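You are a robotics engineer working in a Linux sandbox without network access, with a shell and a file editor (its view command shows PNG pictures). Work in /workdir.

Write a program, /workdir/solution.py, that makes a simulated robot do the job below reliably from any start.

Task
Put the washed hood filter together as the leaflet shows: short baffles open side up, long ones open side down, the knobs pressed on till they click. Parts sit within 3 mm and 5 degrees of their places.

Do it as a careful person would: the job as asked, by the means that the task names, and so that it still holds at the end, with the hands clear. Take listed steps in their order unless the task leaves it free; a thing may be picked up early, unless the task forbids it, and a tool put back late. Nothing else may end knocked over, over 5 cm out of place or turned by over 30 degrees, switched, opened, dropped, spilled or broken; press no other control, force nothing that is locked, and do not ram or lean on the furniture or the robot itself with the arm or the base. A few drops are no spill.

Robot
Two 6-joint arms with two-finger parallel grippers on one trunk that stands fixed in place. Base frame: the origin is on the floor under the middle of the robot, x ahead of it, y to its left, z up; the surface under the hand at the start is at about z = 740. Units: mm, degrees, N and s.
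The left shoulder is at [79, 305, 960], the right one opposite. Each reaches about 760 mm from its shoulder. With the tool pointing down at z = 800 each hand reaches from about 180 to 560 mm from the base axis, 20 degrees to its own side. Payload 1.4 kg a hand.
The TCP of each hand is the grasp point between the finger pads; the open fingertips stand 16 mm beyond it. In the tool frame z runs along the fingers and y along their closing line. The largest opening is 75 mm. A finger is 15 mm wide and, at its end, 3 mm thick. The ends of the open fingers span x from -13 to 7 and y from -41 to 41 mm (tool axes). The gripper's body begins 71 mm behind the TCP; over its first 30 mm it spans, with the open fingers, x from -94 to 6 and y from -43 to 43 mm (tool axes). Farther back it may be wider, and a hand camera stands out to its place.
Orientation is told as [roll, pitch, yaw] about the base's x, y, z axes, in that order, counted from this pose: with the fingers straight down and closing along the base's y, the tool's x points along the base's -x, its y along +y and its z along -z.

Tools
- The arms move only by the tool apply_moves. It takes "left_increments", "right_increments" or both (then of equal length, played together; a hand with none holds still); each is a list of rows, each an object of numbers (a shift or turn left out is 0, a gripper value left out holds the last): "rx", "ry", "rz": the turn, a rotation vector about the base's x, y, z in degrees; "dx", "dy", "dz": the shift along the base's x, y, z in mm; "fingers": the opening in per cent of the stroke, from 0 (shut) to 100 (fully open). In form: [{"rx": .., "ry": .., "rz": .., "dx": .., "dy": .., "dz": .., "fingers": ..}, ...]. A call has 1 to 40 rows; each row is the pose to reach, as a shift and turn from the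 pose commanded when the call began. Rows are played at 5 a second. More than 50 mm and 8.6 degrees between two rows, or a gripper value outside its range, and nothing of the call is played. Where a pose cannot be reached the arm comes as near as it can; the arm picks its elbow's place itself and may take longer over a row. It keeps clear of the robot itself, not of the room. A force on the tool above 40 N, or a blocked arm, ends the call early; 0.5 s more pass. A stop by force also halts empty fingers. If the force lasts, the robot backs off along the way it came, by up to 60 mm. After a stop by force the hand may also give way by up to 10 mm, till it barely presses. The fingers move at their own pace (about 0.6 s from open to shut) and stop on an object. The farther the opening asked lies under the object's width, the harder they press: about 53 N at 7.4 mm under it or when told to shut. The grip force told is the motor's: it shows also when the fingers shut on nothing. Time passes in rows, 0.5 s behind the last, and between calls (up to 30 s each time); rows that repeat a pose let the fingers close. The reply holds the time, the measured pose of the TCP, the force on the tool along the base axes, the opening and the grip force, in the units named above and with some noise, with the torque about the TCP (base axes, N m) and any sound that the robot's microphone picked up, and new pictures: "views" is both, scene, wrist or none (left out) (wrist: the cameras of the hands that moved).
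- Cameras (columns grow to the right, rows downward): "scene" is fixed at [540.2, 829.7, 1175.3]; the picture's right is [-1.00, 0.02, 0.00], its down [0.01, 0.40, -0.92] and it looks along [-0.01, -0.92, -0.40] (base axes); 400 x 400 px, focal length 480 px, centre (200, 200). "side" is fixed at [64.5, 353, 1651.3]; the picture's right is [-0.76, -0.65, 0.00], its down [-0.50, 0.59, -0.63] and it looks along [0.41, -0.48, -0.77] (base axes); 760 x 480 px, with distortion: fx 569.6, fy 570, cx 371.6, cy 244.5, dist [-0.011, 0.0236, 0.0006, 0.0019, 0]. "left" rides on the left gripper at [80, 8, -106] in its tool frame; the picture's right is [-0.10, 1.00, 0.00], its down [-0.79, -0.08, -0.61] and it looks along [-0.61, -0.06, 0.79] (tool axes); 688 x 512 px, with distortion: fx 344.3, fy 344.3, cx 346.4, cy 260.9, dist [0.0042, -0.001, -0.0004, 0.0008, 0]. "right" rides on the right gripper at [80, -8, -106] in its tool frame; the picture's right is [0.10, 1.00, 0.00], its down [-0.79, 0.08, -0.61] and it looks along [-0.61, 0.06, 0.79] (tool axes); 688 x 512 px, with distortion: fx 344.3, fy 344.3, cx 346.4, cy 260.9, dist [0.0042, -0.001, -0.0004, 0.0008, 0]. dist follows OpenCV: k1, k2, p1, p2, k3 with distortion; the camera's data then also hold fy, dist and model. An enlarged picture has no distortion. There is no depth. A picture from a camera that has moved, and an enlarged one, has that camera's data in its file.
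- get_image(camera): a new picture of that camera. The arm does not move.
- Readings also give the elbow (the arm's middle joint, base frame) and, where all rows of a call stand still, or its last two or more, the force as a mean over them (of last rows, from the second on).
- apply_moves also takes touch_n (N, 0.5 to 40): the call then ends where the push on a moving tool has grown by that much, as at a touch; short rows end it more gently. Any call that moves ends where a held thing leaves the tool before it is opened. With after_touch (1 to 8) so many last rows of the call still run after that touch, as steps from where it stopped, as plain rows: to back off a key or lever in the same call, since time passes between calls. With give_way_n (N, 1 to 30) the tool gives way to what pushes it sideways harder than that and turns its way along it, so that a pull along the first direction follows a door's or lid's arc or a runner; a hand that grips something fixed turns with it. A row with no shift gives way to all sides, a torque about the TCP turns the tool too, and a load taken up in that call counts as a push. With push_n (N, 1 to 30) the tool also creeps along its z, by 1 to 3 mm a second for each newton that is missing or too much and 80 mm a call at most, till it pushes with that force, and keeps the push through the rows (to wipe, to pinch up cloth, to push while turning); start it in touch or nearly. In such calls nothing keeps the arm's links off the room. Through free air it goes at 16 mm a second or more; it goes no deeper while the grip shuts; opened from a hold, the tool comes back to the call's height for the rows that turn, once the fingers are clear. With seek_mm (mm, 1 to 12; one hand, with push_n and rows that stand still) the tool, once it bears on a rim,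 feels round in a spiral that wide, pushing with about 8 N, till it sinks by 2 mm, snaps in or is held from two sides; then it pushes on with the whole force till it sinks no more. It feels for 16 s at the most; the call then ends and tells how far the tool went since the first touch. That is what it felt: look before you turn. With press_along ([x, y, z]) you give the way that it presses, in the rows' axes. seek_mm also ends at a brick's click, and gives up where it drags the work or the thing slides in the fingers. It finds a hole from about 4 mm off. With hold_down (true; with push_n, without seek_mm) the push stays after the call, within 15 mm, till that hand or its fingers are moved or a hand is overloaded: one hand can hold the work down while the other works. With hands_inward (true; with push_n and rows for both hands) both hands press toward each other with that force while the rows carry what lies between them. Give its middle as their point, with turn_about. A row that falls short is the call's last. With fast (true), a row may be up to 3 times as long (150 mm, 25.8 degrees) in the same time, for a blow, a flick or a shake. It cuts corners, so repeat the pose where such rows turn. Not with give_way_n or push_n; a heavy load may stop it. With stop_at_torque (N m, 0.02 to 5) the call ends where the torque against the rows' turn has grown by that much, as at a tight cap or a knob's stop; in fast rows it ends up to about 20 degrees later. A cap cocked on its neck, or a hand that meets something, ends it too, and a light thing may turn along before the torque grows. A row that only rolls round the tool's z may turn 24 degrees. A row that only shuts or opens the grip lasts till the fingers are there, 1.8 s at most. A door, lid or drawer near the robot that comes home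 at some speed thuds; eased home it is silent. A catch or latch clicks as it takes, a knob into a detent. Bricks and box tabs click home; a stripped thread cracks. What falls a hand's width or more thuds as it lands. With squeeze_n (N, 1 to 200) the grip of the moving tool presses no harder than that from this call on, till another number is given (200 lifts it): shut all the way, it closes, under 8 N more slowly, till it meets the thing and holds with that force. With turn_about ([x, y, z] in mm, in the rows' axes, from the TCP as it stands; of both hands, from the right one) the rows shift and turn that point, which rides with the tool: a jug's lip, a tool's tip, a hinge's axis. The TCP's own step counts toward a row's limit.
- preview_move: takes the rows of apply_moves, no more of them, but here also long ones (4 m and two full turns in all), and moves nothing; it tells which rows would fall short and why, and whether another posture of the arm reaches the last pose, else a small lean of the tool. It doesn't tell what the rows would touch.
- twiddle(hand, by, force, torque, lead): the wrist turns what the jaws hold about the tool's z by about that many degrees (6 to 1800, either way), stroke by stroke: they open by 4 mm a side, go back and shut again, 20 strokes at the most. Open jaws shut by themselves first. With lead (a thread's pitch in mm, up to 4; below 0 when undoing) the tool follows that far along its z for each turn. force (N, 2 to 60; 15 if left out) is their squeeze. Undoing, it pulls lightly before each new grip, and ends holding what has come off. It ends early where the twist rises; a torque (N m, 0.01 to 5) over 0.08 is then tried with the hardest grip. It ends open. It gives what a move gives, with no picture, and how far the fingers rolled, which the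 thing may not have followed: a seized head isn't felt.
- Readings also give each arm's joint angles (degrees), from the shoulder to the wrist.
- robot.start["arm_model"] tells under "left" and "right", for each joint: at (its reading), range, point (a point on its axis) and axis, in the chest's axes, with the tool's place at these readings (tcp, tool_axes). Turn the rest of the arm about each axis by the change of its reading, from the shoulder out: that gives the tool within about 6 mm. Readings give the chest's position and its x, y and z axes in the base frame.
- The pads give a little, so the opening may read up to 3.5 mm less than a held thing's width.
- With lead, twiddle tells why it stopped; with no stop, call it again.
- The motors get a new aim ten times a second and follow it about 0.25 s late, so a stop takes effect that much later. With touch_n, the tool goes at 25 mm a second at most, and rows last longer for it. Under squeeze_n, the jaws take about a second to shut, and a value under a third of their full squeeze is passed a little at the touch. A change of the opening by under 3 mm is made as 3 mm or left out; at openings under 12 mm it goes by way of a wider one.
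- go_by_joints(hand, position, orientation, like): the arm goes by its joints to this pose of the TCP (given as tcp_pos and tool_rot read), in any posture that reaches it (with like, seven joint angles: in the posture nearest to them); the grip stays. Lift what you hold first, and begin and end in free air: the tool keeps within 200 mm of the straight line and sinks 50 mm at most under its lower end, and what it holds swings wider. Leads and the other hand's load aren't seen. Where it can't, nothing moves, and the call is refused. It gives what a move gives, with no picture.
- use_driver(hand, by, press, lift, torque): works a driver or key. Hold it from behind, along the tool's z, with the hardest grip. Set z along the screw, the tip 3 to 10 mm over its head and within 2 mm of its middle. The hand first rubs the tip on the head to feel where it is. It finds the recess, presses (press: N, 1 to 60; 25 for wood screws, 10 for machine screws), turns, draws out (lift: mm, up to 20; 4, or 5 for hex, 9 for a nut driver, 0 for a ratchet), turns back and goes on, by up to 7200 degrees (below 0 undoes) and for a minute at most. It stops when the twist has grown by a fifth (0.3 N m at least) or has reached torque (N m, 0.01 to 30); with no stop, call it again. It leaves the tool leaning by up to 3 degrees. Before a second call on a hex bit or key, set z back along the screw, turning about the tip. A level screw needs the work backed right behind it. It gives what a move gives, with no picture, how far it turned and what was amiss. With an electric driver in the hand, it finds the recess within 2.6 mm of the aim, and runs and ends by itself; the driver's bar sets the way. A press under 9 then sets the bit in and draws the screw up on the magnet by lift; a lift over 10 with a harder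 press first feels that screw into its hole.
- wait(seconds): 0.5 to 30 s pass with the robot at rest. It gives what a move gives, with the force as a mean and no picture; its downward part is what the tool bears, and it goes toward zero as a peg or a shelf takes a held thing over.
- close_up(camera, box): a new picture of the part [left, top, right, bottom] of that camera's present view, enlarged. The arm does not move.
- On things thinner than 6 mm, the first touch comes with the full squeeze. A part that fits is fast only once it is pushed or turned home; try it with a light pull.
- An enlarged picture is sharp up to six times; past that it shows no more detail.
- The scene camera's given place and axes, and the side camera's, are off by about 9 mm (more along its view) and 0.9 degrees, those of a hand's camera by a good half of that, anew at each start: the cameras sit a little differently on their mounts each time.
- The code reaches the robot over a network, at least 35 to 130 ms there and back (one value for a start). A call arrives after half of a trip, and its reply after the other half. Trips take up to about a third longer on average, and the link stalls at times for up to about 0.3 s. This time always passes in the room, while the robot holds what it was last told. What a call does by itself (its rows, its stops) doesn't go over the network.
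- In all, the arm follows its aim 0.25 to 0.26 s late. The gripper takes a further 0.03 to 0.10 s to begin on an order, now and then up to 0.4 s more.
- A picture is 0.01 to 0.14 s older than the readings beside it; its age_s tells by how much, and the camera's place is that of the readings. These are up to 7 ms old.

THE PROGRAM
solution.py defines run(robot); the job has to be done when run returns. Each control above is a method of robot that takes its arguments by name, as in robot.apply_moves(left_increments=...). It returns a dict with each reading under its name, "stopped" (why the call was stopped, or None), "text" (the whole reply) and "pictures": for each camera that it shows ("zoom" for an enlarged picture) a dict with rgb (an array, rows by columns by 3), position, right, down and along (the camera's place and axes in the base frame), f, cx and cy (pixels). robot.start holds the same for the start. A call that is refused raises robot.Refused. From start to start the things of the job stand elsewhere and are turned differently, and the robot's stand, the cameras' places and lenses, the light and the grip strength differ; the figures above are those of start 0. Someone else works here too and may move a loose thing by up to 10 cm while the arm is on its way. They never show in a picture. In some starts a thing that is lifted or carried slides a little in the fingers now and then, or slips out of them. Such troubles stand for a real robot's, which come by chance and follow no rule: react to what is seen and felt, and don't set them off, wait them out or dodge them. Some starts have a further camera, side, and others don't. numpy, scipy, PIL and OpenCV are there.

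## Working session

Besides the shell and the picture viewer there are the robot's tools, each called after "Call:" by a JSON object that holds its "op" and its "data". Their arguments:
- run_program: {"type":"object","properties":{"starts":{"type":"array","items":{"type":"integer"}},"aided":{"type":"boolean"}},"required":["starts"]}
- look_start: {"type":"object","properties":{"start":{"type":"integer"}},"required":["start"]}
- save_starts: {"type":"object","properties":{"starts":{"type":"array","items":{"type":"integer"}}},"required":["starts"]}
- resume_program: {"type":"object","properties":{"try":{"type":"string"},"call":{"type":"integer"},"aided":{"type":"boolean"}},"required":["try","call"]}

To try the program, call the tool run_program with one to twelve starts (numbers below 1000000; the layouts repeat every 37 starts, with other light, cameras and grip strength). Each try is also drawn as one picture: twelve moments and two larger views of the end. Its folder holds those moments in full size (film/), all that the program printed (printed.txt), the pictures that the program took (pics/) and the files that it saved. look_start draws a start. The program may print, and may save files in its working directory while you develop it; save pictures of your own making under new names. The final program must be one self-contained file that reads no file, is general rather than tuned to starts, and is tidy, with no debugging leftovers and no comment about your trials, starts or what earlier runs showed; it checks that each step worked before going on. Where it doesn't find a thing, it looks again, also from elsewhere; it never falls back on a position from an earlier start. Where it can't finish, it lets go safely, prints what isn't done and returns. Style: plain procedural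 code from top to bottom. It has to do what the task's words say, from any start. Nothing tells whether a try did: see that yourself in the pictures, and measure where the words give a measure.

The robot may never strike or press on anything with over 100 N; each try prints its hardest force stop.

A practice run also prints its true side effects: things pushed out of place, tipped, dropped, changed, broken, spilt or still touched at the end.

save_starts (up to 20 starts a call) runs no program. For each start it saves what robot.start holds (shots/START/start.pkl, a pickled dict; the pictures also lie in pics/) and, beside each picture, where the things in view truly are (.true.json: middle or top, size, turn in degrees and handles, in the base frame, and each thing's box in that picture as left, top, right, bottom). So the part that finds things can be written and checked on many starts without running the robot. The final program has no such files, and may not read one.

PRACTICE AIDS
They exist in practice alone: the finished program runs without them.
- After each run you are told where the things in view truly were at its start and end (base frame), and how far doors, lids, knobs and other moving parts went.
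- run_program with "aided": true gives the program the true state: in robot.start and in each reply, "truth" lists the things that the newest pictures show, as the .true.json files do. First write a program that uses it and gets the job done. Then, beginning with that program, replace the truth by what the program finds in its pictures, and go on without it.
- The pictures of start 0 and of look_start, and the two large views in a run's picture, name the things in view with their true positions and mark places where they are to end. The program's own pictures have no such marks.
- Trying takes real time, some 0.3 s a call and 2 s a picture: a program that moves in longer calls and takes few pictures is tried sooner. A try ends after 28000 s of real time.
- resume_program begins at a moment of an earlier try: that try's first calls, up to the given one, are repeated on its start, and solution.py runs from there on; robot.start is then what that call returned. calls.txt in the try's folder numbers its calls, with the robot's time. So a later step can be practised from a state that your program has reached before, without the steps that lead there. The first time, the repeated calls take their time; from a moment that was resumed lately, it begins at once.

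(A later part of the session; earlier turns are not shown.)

View /workdir/dev/m.png

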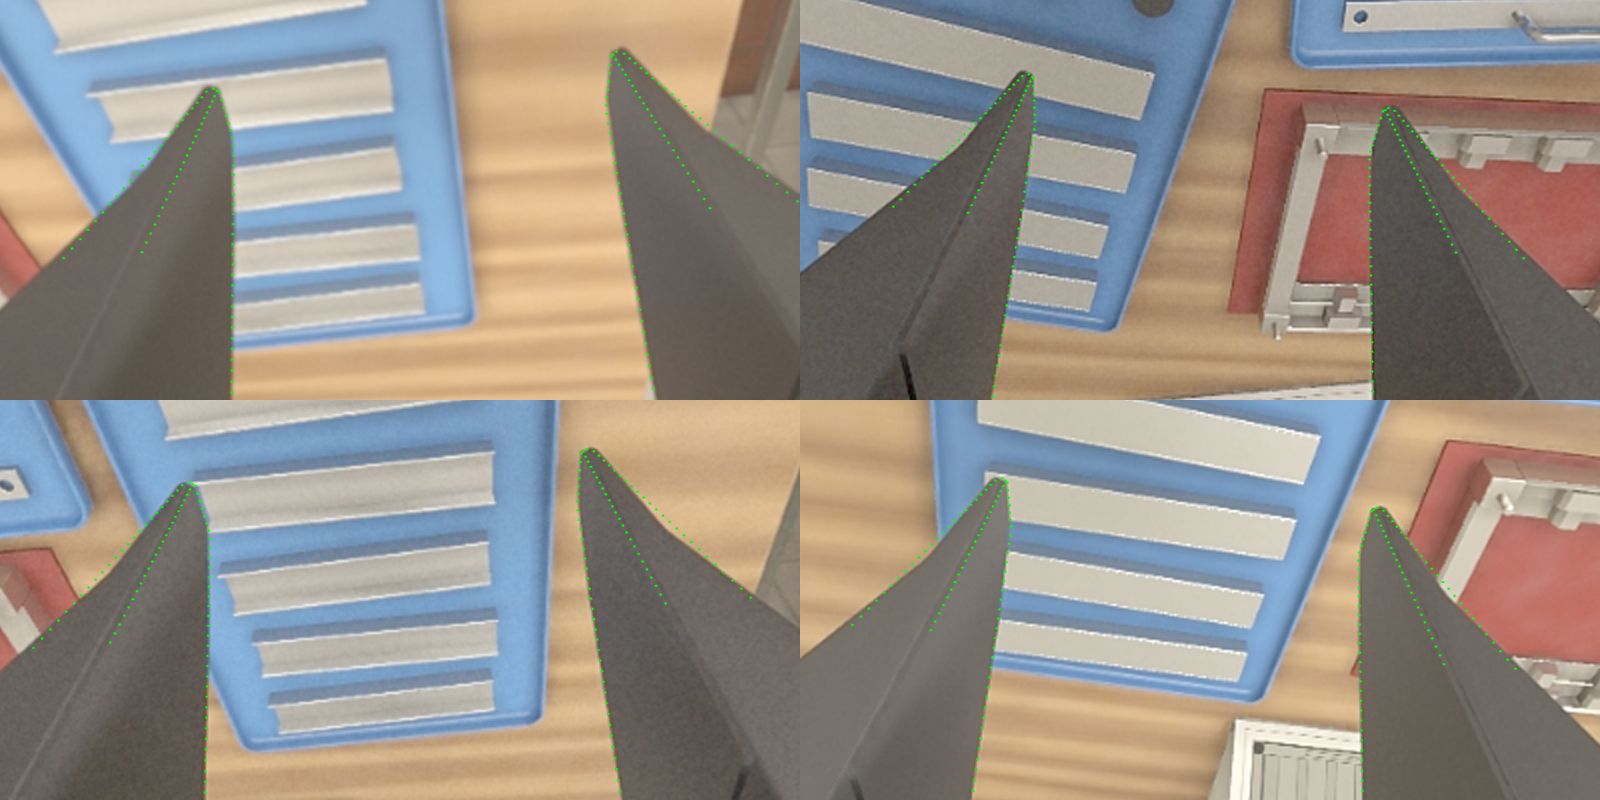

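```bash
cd /workdir; ls; ls dev runs; wc -l dev/*.py; cat dev/kin.py dev/base.py
```

```text
dev
pics
runs
shots
solution.py
start0
dev:
__pycache__
ba.py
ba0.py
base.py
fing.py
fits.pkl
fits2.pkl
fm.py
fr.py
fr2.py
ke.py
kin.py
m.png
m2.png
m3.png
summ.py
vis.py

runs:
002_start0
003_start0
004_start0
004_start17
004_start9
005_start3
006_start15
   43 dev/ba.py
   38 dev/ba0.py
   46 dev/base.py
   23 dev/fing.py
   35 dev/fm.py
   13 dev/fr.py
    6 dev/fr2.py
   32 dev/ke.py
   58 dev/kin.py
   12 dev/summ.py
  124 dev/vis.py
  430 total
import numpy as np, pickle, time
from scipy.spatial.transform import Rotation as Rot
R0=np.diag([-1.,1,-1])
def rv(v): return Rot.from_rotvec(np.radians(v)).as_matrix()
def rvec(R): return np.degrees(Rot.from_matrix(R).as_rotvec())
def pose(R=np.eye(3),p=(0,0,0)):
    T=np.eye(4); T[:3,:3]=R; T[:3,3]=p; return T
def inv(T): return pose(T[:3,:3].T,-T[:3,:3].T@T[:3,3])
def read_pose(r,h): return pose(Rot.from_euler('xyz',r[h+'_tool_rot'],degrees=True).as_matrix()@R0, r[h+'_tcp_pos'])
J=[0,1,3,4,5,6]
def arm(start,h):
    m=start['arm_model'][h]; c=np.array([0,0,960.])
    U,_,V=np.linalg.svd(np.array(m['tool_axes']).T)
    ax=np.array(m['axis'])[J]; ax/=np.linalg.norm(ax,axis=1)[:,None]
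    return dict(at=np.array(m['at'])[J],rng=np.array(m['range'])[J],pt=np.array(m['point'])[J]+c,ax=ax,T=pose(U@V,np.array(m['tcp'])+c))
def rod(a,t):
    K=np.array([[0,-a[2],a[1]],[a[2],0,-a[0]],[-a[1],a[0],0]]); return np.eye(3)+np.sin(t)*K+(1-np.cos(t))*K@K
def fk(A,q,full=False):
    R=np.eye(3); p=np.zeros(3); P=[];X=[]
    for i in range(6):
        P.append(R@A['pt'][i]+p); X.append(R@A['ax'][i])
        Ri=rod(A['ax'][i],np.radians(q[i]-A['at'][i]))
        p=p+R@(A['pt'][i]-Ri@A['pt'][i]); R=R@Ri
    T=pose(R,p)@A['T']
    if not full: return T
    P=np.array(P);X=np.array(X)
    return T,np.vstack([np.cross(X,T[:3,3]-P).T,X.T]),P
def ik(A,T,q0=None,margin=2):
    q=np.array(A['at'] if q0 is None else q0,float)
    for it in range(60):
        Tq,Jm,_=fk(A,q,True)
        e=np.r_[T[:3,3]-Tq[:3,3],200*np.radians(rvec(T[:3,:3]@Tq[:3,:3].T))]
        if np.linalg.norm(e)<0.02: break
        Jm[3:]*=200
        d=np.degrees(np.linalg.solve(Jm.T@Jm+4*np.eye(6),Jm.T@e))
        d*=min(1,20/np.abs(d).max())
        q=np.clip(q+d,A['rng'][:,0]+margin,A['rng'][:,1]-margin)
    return q,np.linalg.norm(e)
def toolR(az,tilt,roll=0): # fingers lean toward azimuth az by tilt
    return rv([0,0,az])@rv([0,-tilt,0])@rv([0,0,roll])@R0
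if __name__=='__main__':
    S=[pickle.load(open(f'shots/{i}/start.pkl','rb')) for i in range(20)]
    for h in ('left','right'):
        A=arm(S[0],h)
        for s in S[1:8]:
            B=arm(s,h); T=fk(A,B['at']); Tr=read_pose(s,h)
            print(h,np.round(T[:3,3]-Tr[:3,3],2),np.round(rvec(T[:3,:3]@Tr[:3,:3].T),2))
        print(np.round(fk(A,[0,0,90,0,90,0],True)[2],1),np.round(fk(A,[0,0,90,0,90,0]),3))
        print(np.round(fk(A,[0,90,2,0,90,0],True)[2],1))
    A=arm(S[0],'left')
    for tilt in (0,20,30,35,40,45,50):
        for y in (300,100,0,-100):
            x=400;q=None
            while True:
                q,e=ik(A,pose(toolR(0,tilt),[x,y,765]),q)
                if e>0.5: break
                ql=q; x+=5
            print('tilt',tilt,'y',y,'xmax',x-5,np.round(ql))
from kin import *
import os
G={}
def init(robot):
    G['robot']=robot; G['r']=robot.start; G['log']=[]
    G['cmd']={h:read_pose(robot.start,h) for h in ('left','right')}
    G['A']={h:arm(robot.start,h) for h in ('left','right')}
def rec(tag,r):
    if 'left_tcp_pos' in r: G['r']=r
    d=dict(G['r']); d['pictures']={}; d.update(r); d['tag']=tag; d['cmd']={h:G['cmd'][h].copy() for h in G['cmd']}
    if 'pictures' in d and d['pictures']:
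        import cv2
        d['pictures']={c:{k:(v if k!='rgb' else cv2.imencode('.jpg',v[:,:,::-1],[1,97])[1]) for k,v in p.items()} for c,p in d['pictures'].items()}
    G['log'].append(d); return r
def save(): pickle.dump(G['log'],open('log.pkl','wb'))
def rows_to(h,Ts,step=40,turn=7,hold=0,fingers=None):
    C=G['cmd'][h]; cur=C; rows=[]
    for T in Ts:
        d=T[:3,3]-cur[:3,3]; w=rvec(T[:3,:3]@cur[:3,:3].T)
        n=max(1,int(np.ceil(max(np.linalg.norm(d)/step,np.linalg.norm(w)/turn))))
        for i in range(1,n+1):
            p=cur[:3,3]+d*i/n-C[:3,3]; v=rvec(rv(w*i/n)@cur[:3,:3]@C[:3,:3].T)
            rows.append(dict(dx=p[0],dy=p[1],dz=p[2],rx=v[0],ry=v[1],rz=v[2]))
        cur=T
    rows+= [dict(rows[-1]) for _ in range(hold)]
    rows=[{k:float(v) for k,v in r.items()} for r in rows]
    if fingers is not None:
        for r in rows: r['fingers']=float(fingers)
    return rows
def move(h,Ts,tag='',step=40,turn=7,hold=0,fingers=None,**kw):
    if not isinstance(Ts,list): Ts=[Ts]
    rows=rows_to(h,Ts,step,turn,hold,fingers)
    r=G['robot'].apply_moves(**{h+'_increments':rows},**kw)
    G['cmd'][h]=Ts[-1].copy()
    if r['stopped']: print('STOPPED',tag,r['stopped'])
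    return rec(tag,r)
def now(h): return read_pose(G['r'],h)
def err(h,T):
    N=now(h); return np.r_[N[:3,3]-T[:3,3],rvec(N[:3,:3]@T[:3,:3].T)]
def shift(T,d,w=(0,0,0)): return pose(rv(w)@T[:3,:3],T[:3,3]+np.array(d,float))
def pic(c,tag=''): return rec(tag,G['robot'].get_image(camera=c))
def zoom(c,box,tag=''): return rec(tag,G['robot'].close_up(camera=c,box=[int(round(b)) for b in box]))
def proj(p,X):
    d=np.array(X,float)-p['position']; z=d@p['along']
    return np.stack([p['cx']+p['f']*(d@p['right'])/z,p['cy']+p['f']*(d@p['down'])/z],-1)
np.set_printoptions(precision=2,suppress=True,linewidth=160)
```

```bash
cd /workdir; cat dev/vis.py dev/fm.py dev/ba.py dev/fing.py
```

```text
import numpy as np, cv2
from scipy.spatial import ConvexHull
from kin import *
np.set_printoptions(precision=2,suppress=True,linewidth=170)
def apply(T,P): return np.asarray(P,float)@T[:3,:3].T+T[:3,3]
def nudge(T,d): return pose(rv(d[3:])@T[:3,:3],T[:3,3]+d[:3])
def gap(A,B): return np.r_[A[:3,3]-B[:3,3],rvec(A[:3,:3]@B[:3,:3].T)]
def solid(points):
    hull=ConvexHull(points); eq=hull.equations; edges=[]
    for i,tri in enumerate(hull.simplices):
        for k,j in enumerate(hull.neighbors[i]):
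            if j>i and eq[i,:3]@eq[j,:3]<0.99999:
                a,b=hull.points[np.delete(tri,k)]
                edges.append(np.r_[a,b,eq[i,:3],eq[j,:3]])
    planes=eq[np.unique(np.round(eq,4)+0.0,axis=0,return_index=True)[1]]
    return dict(planes=planes,edges=np.array(edges),points=hull.points[hull.vertices])
def block(*layers):
    return solid([(x,y,z) for x0,x1,y0,y1,z in layers for x in (x0,x1) for y in (y0,y1)])
def box(x0,x1,y0,y1,z0,z1): return block((x0,x1,y0,y1,z0),(x0,x1,y0,y1,z1))
def lathe(x,y,*rings):
    a=np.arange(24)*np.pi/12
    return solid(np.vstack([np.c_[x+r*np.cos(a),y+r*np.sin(a),np.full(24,z)] for r,z in rings]))
def model(solids,step=4):
    E=np.vstack([s['edges'] for s in solids]); L=np.linalg.norm(E[:,3:6]-E[:,:3],axis=1)
    n=np.ceil(L/step).astype(int); i=np.repeat(np.arange(len(E)),n)
    t=np.concatenate([(np.arange(k)+.5)/k for k in n]); E=E[i]
    M=dict(solids=solids,P=E[:,:3]+t[:,None]*(E[:,3:6]-E[:,:3]),D=(E[:,3:6]-E[:,:3])/L[i,None],N1=E[:,6:9],N2=E[:,9:12],W=np.minimum(1,(L/n)[i]/(.7*step)))
    keep=np.ones(len(i),bool)
    for a,b in (('N1','N2'),('N2','N1')):
        inward=M[b]-M[a]*np.sum(M[a]*M[b],1)[:,None]; inward/=-np.linalg.norm(inward,axis=1)[:,None]
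        free=~inside(solids,M['P']+.1*M[a]-.3*inward)
        keep&=free|~inside(solids,M['P']+.1*M[b]+.1*M[a]*0) if False else True
    keep&=~inside(solids,M['P']+.1*(M['N1']+M['N2']))
    return {k:(v if k=='solids' else v[keep]) for k,v in M.items()}
def inside(solids,P):
    out=np.zeros(len(P),bool)
    for s in solids: out|=(P@s['planes'][:,:3].T+s['planes'][:,3]<0).all(1)
    return out
def hidden(solids,eye,P,grow=-.15):
    out=np.zeros(len(P),bool); ray=P-eye
    for s in solids:
        d0=s['planes'][:,:3]@eye+s['planes'][:,3]-grow
        k=ray@s['planes'][:,:3].T; k[np.abs(k)<1e-9]=1e-9; t=-d0/k
        out|=np.where(k<0,t,0).max(1)<np.where(k>0,t,1).min(1).clip(max=1)
    return out
def shot_of(p):
    rgb=p['rgb']; f,cx,cy=p['f'],p['cx']-.5,p['cy']-.5
    if 'dist' in p:
        K=np.array([[f,0,cx],[0,p['fy'],cy],[0,0,1]]); K2=K.copy(); K2[1,1]=f
        mx,my=cv2.initUndistortRectifyMap(K,np.array(p['dist'],float),None,K2,rgb.shape[1::-1],cv2.CV_32F)
        rgb=cv2.remap(rgb,mx,my,cv2.INTER_CUBIC,borderMode=cv2.BORDER_REPLICATE)
    U,_,V=np.linalg.svd(np.c_[p['right'],p['down'],p['along']])
    img=cv2.GaussianBlur(np.log(rgb.astype(np.float32)+25),(0,0),.7)
    return dict(rgb=rgb,img=img,f=f,c=np.array([cx,cy]),T=pose(U@V,p['position']))
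def pixels(shot,Pc): return shot['c']+shot['f']*Pc[:,:2]/np.maximum(Pc[:,2:],1)
def seen(shot,M,T,others=()):
    eye=apply(inv(T),shot['T'][:3,3]); ray=M['P']-eye
    f1=np.sum(ray*M['N1'],1)<0; f2=np.sum(ray*M['N2'],1)<0
    Pc=apply(inv(shot['T'])@T,M['P']); u=pixels(shot,Pc); h,w=shot['rgb'].shape[:2]
    ok=((f1!=f2)|(f1&(np.sum(M['N1']*M['N2'],1)<.95)))&(Pc[:,2]>15)&(u>3).all(1)&(u<[w-4,h-4]).all(1)
    i=np.flatnonzero(ok); i=i[~hidden(M['solids'],eye,M['P'][i])]
    for solids,To,grow in others:
        i=i[~hidden(solids,apply(inv(To),shot['T'][:3,3]),apply(inv(To)@T,M['P'][i]),grow)]
    return i
def edge_geometry(shot,P,D,T):
    C=inv(shot['T']); Pw=apply(T,P); Pc=apply(C,Pw); Dc=D@(C@T)[:3,:3].T
    u=pixels(shot,Pc); t=Dc[:,:2]-Pc[:,:2]*Dc[:,2:]/Pc[:,2:]; tl=np.linalg.norm(t,axis=1)+1e-9; t/=tl[:,None]
    n=np.c_[-t[:,1],t[:,0]]
    g=(np.c_[n,-np.sum(n*Pc[:,:2],1)/Pc[:,2]]*shot['f']/Pc[:,2:])@C[:3,:3]
    return u,t,n,np.c_[g,np.radians(np.cross(Pw-T[:3,3],g))],tl*shot['f']/Pc[:,2]
def profiles(shot,u,t,n,reach):
    s=np.arange(-reach-1,reach+1.01,.5); acc=0
    for k in (-2,-1,0,1,2):
        q=((u+k*t)[:,None]+s[None,:,None]*n[:,None]).astype(np.float32)
        acc=acc+cv2.remap(shot['img'],q[...,0],q[...,1],cv2.INTER_LINEAR,borderMode=cv2.BORDER_REPLICATE)
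    return np.linalg.norm(acc[:,4:]-acc[:,:-4],axis=2)/10 if False else np.linalg.norm(acc[:,3:-1]-acc[:,1:-3],axis=2)/5
def peaks(R,reach,floor=.012):
    a,b,c=R[:,:-2],R[:,1:-1],R[:,2:]
    top=(b>a)&(b>=c)&(b>floor)
    d=-reach+.5*(np.arange(1,R.shape[1]-1)+np.clip(.5*(a-c)/np.minimum(a-2*b+c,-1e-9),-.5,.5))
    e=np.maximum(b-floor,0)
    return d,np.where(top,e/(e+.04),0)
def fit(shot,M,T0,sigma,others=(),reach=8,start=None,ret=False):
    T=T0 if start is None else start; prior=np.diag(1/np.array(sigma,float)**2)
    for rch,widths in ((reach,np.geomspace(reach/2,1.2,8)),(4,(1.2,1,.8,.7,.6,.6))):
        i=seen(shot,M,T,others)
        if len(i)<6: return T,0,prior
        u,t,n,Jm,sc=edge_geometry(shot,M['P'][i],M['D'][i],T)
        d,S=peaks(profiles(shot,u,t,n,rch),rch); W=M['W'][i]*np.minimum(1,sc/1.0); x=np.zeros(6); off=gap(T,T0)
        for wd in widths:
            e=d-(Jm@x)[:,None]; p=S*np.exp(-.5*(e/wd)**2); tot=p.sum(1)
            r=(p*e).sum(1)/(tot+1e-9); w=W*tot/(tot+.25)
            H=(Jm.T*w)@Jm/(4*wd*wd)+prior
            x+=np.linalg.solve(H,Jm.T@(w*r)/(4*wd*wd)-prior@(x+off))
        T=nudge(T,x)
    score=(W*(S*np.exp(-.5*(e/1.)**2)).max(1)).sum()/W.sum()
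    if ret: return T,score,H,(i,u,n,Jm,r+Jm@x,w)
    return T,score,H
def search(shot,M,T0,sigma,others=(),reach=30,seed=0,rounds=7,n=1500):
    rng=np.random.default_rng(seed); i=seen(shot,M,T0,others)
    if len(i)<6: return T0
    if len(i)>500: i=rng.choice(i,500,replace=False)
    u,t,nn,Jm,sc=edge_geometry(shot,M['P'][i],M['D'][i],T0)
    R=profiles(shot,u,t,nn,reach); R=(R/(R+.08)).astype(np.float32); W=M['W'][i]*np.minimum(1,sc)
    X=rng.normal(size=(4*n,6))*sigma; X[0]=0; rows=np.arange(len(i))
    for blur in np.geomspace(reach/6,1,rounds):
        B=cv2.GaussianBlur(R,(0,1),sigmaX=2*blur)-cv2.GaussianBlur(R,(0,1),sigmaX=8*blur); B[:,[0,-1]]=0
        k=np.clip(np.rint(2*(X@Jm.T+reach)),0,R.shape[1]-1).astype(int)
        s=B[rows,k]@W/W.sum(); s=s/max(s.max(),1e-6)-.01*((X/sigma)**2).sum(1)
        best=X[np.argsort(-s)[:n//25]]
        C=np.linalg.inv(Jm.T@Jm/len(i)/(.6*blur)**2+np.diag(4/np.array(sigma,float)**2))
        X=np.vstack([best,np.repeat(best,24,0)+rng.normal(size=(len(best)*24,6))@np.linalg.cholesky(C).T])
    return nudge(T0,best[0])
def draw(shot,items,scale=1):
    im=cv2.resize(shot['rgb'][:,:,::-1],None,fx=scale,fy=scale,interpolation=cv2.INTER_CUBIC)
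    for M,T,others,col in items:
        i=seen(shot,M,T,others); u=pixels(shot,apply(inv(shot['T'])@T,M['P'][i]))
        for q in (u+.5)*scale-.5: cv2.circle(im,(int(q[0]*16),int(q[1]*16)),10,col,-1,cv2.LINE_AA,4)
    return im
def load(run):
    L=pickle.load(open(f'/workdir/runs/{run}/log.pkl','rb'))
    for d in L:
        for p in d['pictures'].values(): p['rgb']=cv2.imdecode(p['rgb'],1)[:,:,::-1].copy()
    return L
from vis import *
FP={'pxi': 79.16, 'pyi': 122, 'pz': 22.49, 'sx': 88.35, 'sy': 132.05, 'sr': 3, 'pitch': 52.05, 'bxi': 82.34, 'bxo': 95.53, 'bw': 11.93, 'bz': 20.74, 'bxi2': 81.4, 'bxo2': 96.4, 'bw2': 14.28, 'bz2': 16.78, 'lx': 63.78, 'lz': 3.34, 'stz': 8.5, 'stx': 82, 'stx2': 81, 'stz2': 6, 'txi': 65.8, 'txo': 80.79, 'tw': 5.4, 'tw2': 8.23, 'tz': 15.8, 'tz2': 10.82, 'rz': 18.03, 'rz2': 14.64, 'ryi': 123.59, 'ryi2': 122, 'ryo': 140.19, 'ryo2': 142, 'wz': 19.5, 'wz2': 16, 'wxi2': 96.5, 'wxt': 97.7, 'wxo': 100.5, 'wxu': 99.3}
def frame_solids(v):
    g=type('o',(),v); S=[]
    for s in (-1,1):
        S.append(block((-g.pxi,g.pxi,s*g.ryi2,s*g.ryo2,0),(-g.pxi,g.pxi,s*g.ryi2,s*g.ryo2,g.rz2),(-g.pxi,g.pxi,s*g.ryi,s*g.ryo,g.rz)))
        Y=g.pyi
        S.append(box(s*g.lx,s*98,-Y,Y,0,g.lz))
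        S.append(block((s*g.stx2,s*98,-Y,Y,1),(s*g.stx2,s*98,-Y,Y,g.stz2),(s*g.stx,s*98,-Y,Y,g.stz)))
        S.append(block((s*g.wxi2,s*g.wxo,-Y,Y,0),(s*g.wxi2,s*g.wxo,-Y,Y,g.wz2),(s*g.wxt,s*g.wxu,-Y,Y,g.wz)))
        for t in (-1,1):
            S.append(box(s*g.pxi,s*100.5,t*g.pyi,t*142,0,g.pz))
            S.append(lathe(s*g.sx,t*g.sy,(g.sr,20),(g.sr,37),(g.sr-1,38)))
        for y in np.array([-1.5,-.5,.5,1.5])*g.pitch:
            S.append(block((s*g.txi,s*g.txo,y-g.tw2,y+g.tw2,1),(s*g.txi,s*g.txo,y-g.tw2,y+g.tw2,g.tz2),(s*g.txi,s*g.txo,y-g.tw,y+g.tw,g.tz)))
            S.append(block((s*g.bxi2,s*g.bxo2,y-g.bw2,y+g.bw2,2),(s*g.bxi2,s*g.bxo2,y-g.bw2,y+g.bw2,g.bz2),(s*g.bxi,s*g.bxo,y-g.bw,y+g.bw,g.bz)))
    return S
def rough_fingers(w=75):
    return [solid([(x,s*(w/2+y),z) for x,y,z in [(7,0,16),(-8,0,16),(7,3,16),(-8,3,16),(7,0,-71),(7,28,-71),(-94,0,-71),(-94,10,-71)]]) for s in (-1,1)]+[box(-94,8,-65,65,-130,-60)]
if __name__=='__main__':
    FR=model(frame_solids(FP)); print(len(FR['P'])); out=[]; ims=[]
    for run in ('004_start0','004_start9','004_start17'):
        L=load(run); F=[t for t in L[0]['truth'] if t['name']=='filter frame'][0]
        T0=pose(rv([0,0,F['yaw']+90]),F['centre'][:2]+[744])
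        for k,d in enumerate(L):
            if d['tag']!='look': continue
            h=list(d['pictures'])[0]; s=shot_of(d['pictures'][h]); oth=[(rough_fingers(),read_pose(d,h),5)]
            t0=time.time(); best=None
            for seed in range(3):
                T=search(s,FR,T0,[8,8,6,2,2,2],oth,reach=45,seed=seed); T,sc,H=fit(s,FR,T,[10,10,10,4,4,4],oth,reach=6)
                if best is None or sc>best[1]: best=(T,sc)
            T,sc=best
            print(run,k,h,round(sc,2),gap(T,T0),round(time.time()-t0,2)); out.append((run,k,h,T,sc)); ims.append(draw(s,[(FR,T,oth,(0,255,0))]))
    pickle.dump(out,open('fits.pkl','wb'))
    cv2.imwrite('m.png',np.vstack([np.hstack(ims[i:i+24:12]) for i in (0,25)]))
from vis import *
from scipy.spatial import cKDTree
def refine(build,par,views,fixed=(),iters=4,step=4,reach=4,lam=4):
    """views: list of [list of shots, T, sigma, others]"""
    par=dict(par); names=[k for k in par if k not in fixed]
    for it in range(iters):
        M=model(build(par),step); dP=[]
        for k in names:
            M2=model(build({**par,k:par[k]+.02}),step)
            key=lambda M:np.c_[M['P'],5*(M['N1']+M['N2'])]
            dist,j=cKDTree(key(M2)).query(key(M)); e=M2['P'][j]-M['P']; e-=M['D']*np.sum(e*M['D'],1)[:,None]
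            e[np.linalg.norm(e,axis=1)>.1]=0; dP.append(e/.02)
        dP=np.array(dP); A=np.eye(len(names))*lam; b=np.zeros(len(names)); scs=[]
        for v in views:
            shots,T,sig,oth=v[:4]; T,sc,H=fit(shots[0],M,T,sig,oth,reach=reach); v[1]=T; scs.append(sc)
            Js=[];rs=[];ws=[]
            for s in shots:
                i=seen(s,M,T,oth)
                if len(i)<6: continue
                rch=4 if s is shots[0] else 8
                u,t,n,Jm,scl=edge_geometry(s,M['P'][i],M['D'][i],T); d,S=peaks(profiles(s,u,t,n,rch),rch)
                wd=(1.3 if it<iters-2 else .8)*rch/4; p=S*np.exp(-.5*(d/wd)**2); tot=p.sum(1); r=(p*d).sum(1)/(tot+1e-9)
                w=M['W'][i]*np.minimum(1,scl)*tot/(tot+.25)/(rch/4)**2
                Js.append(np.c_[Jm,np.einsum('kij,ij->ik',dP[:,i],Jm[:,:3]@T[:3,:3])]); rs.append(r); ws.append(w)
            if not Js: continue
            Jm=np.vstack(Js);r=np.concatenate(rs);w=np.concatenate(ws); H=(Jm.T*w)@Jm; g=Jm.T@(w*r); H[:6,:6]+=np.diag(4/np.array(sig,float)**2)
            K=np.linalg.solve(H[:6,:6],H[:6,6:]); A+=H[6:,6:]-H[6:,:6]@K; b+=g[6:]-K.T@g[:6]
        x=np.linalg.solve(A,b)
        for k,d in zip(names,x): par[k]=round(float(par[k]+d),2)
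        print(it,round(np.mean(scs),3),np.abs(x).max().round(2))
    print(par); return par
if __name__=='__main__':
    from fm import *
    fits=pickle.load(open('fits.pkl','rb')); Ls={r:load(r) for r in {f[0] for f in fits}}; views=[]; keys=[]
    for run,k,h,T,sc in fits:
        if sc<.47: continue
        d=Ls[run][k]; shots=[shot_of(d['pictures'][h])]
        if Ls[run][k+1]['tag'].startswith('zoom'): shots.append(shot_of(Ls[run][k+1]['pictures']['zoom']))
        views.append([shots,T,[10,10,10,4,4,4],[(rough_fingers(),read_pose(d,h),4)]]); keys.append((run,k,h))
    par=refine(frame_solids,FP,views,fixed=('wxo','ryo2'),iters=8)
    pickle.dump((par,[(*k,v[1]) for k,v in zip(keys,views)]),open('fits2.pkl','wb'))
    M=model(frame_solids(par),1.5); z=[v for v in views if len(v[0])>1]
    cv2.imwrite('m.png',np.vstack([np.hstack([draw(z[j][0][1],[(M,z[j][1],(),(0,255,0))])[:500] for j in js]) for js in ((6,7),(9,10))]))
from vis import *
import ba, vis
GP=dict(xa=6,xa2=6.5,xb=-4,xb1=-17,xb2=-52,t0=2,t1=7,t2=17,yi=0,yi2=0,zt=16)
def finger_solids(v,w=75):
    g=type('o',(),v)
    return [solid([(x,s*(w/2+y),z) for x,y,z in [(g.xa,g.yi,g.zt),(g.xb,g.yi,g.zt),(g.xa,g.t0,g.zt),(g.xb,g.t0,g.zt),(g.xa2,g.yi2,-40),(g.xa2,g.t2,-40),(g.xb2,g.yi2,-40),(g.xb2,g.t0,-40)]]) for s in (-1,1)]
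_m=vis.model
def fmodel(S,step=2):
    M=_m(S,step); k=M['P'][:,2]>-30
    return {a:(b if a=='solids' else b[k]) for a,b in M.items()}
if __name__=='__main__':
    ba.model=fmodel; views=[]; M=fmodel(finger_solids(GP))
    for i in range(20):
        st=pickle.load(open(f'../shots/{i}/start.pkl','rb'))
        for h in ('left','right'):
            s=shot_of(st['pictures'][h]); T0=read_pose(st,h)
            T=search(s,M,T0,[3.5,3.5,3.5,.5,.5,.5],reach=30); T,sc,H=fit(s,M,T0,[4,4,4,.6,.6,.6],start=T,reach=6)
            views.append([[s],T,[4,4,4,.6,.6,.6],(),T0,sc])
    print(np.array([v[5] for v in views]))
    par=ba.refine(finger_solids,GP,views,fixed=('zt','xa','xb1','t1','yi'),iters=8,step=2)
    D=np.array([gap(inv(v[4])@v[1],np.eye(4)) for v in views]); print(D.mean(0),D.std(0)); print(D[::2].mean(0),D[1::2].mean(0))
    M=fmodel(finger_solids(par))
    cv2.imwrite('m.png',np.vstack([np.hstack([draw({**views[j][0][0],'rgb':np.uint8(255*(views[j][0][0]['rgb']/255)**.6)},[(M,views[j][1],(),(0,255,0))],2)[360:760,300:1100] for j in js]) for js in ((0,1),(6,9))]))
```

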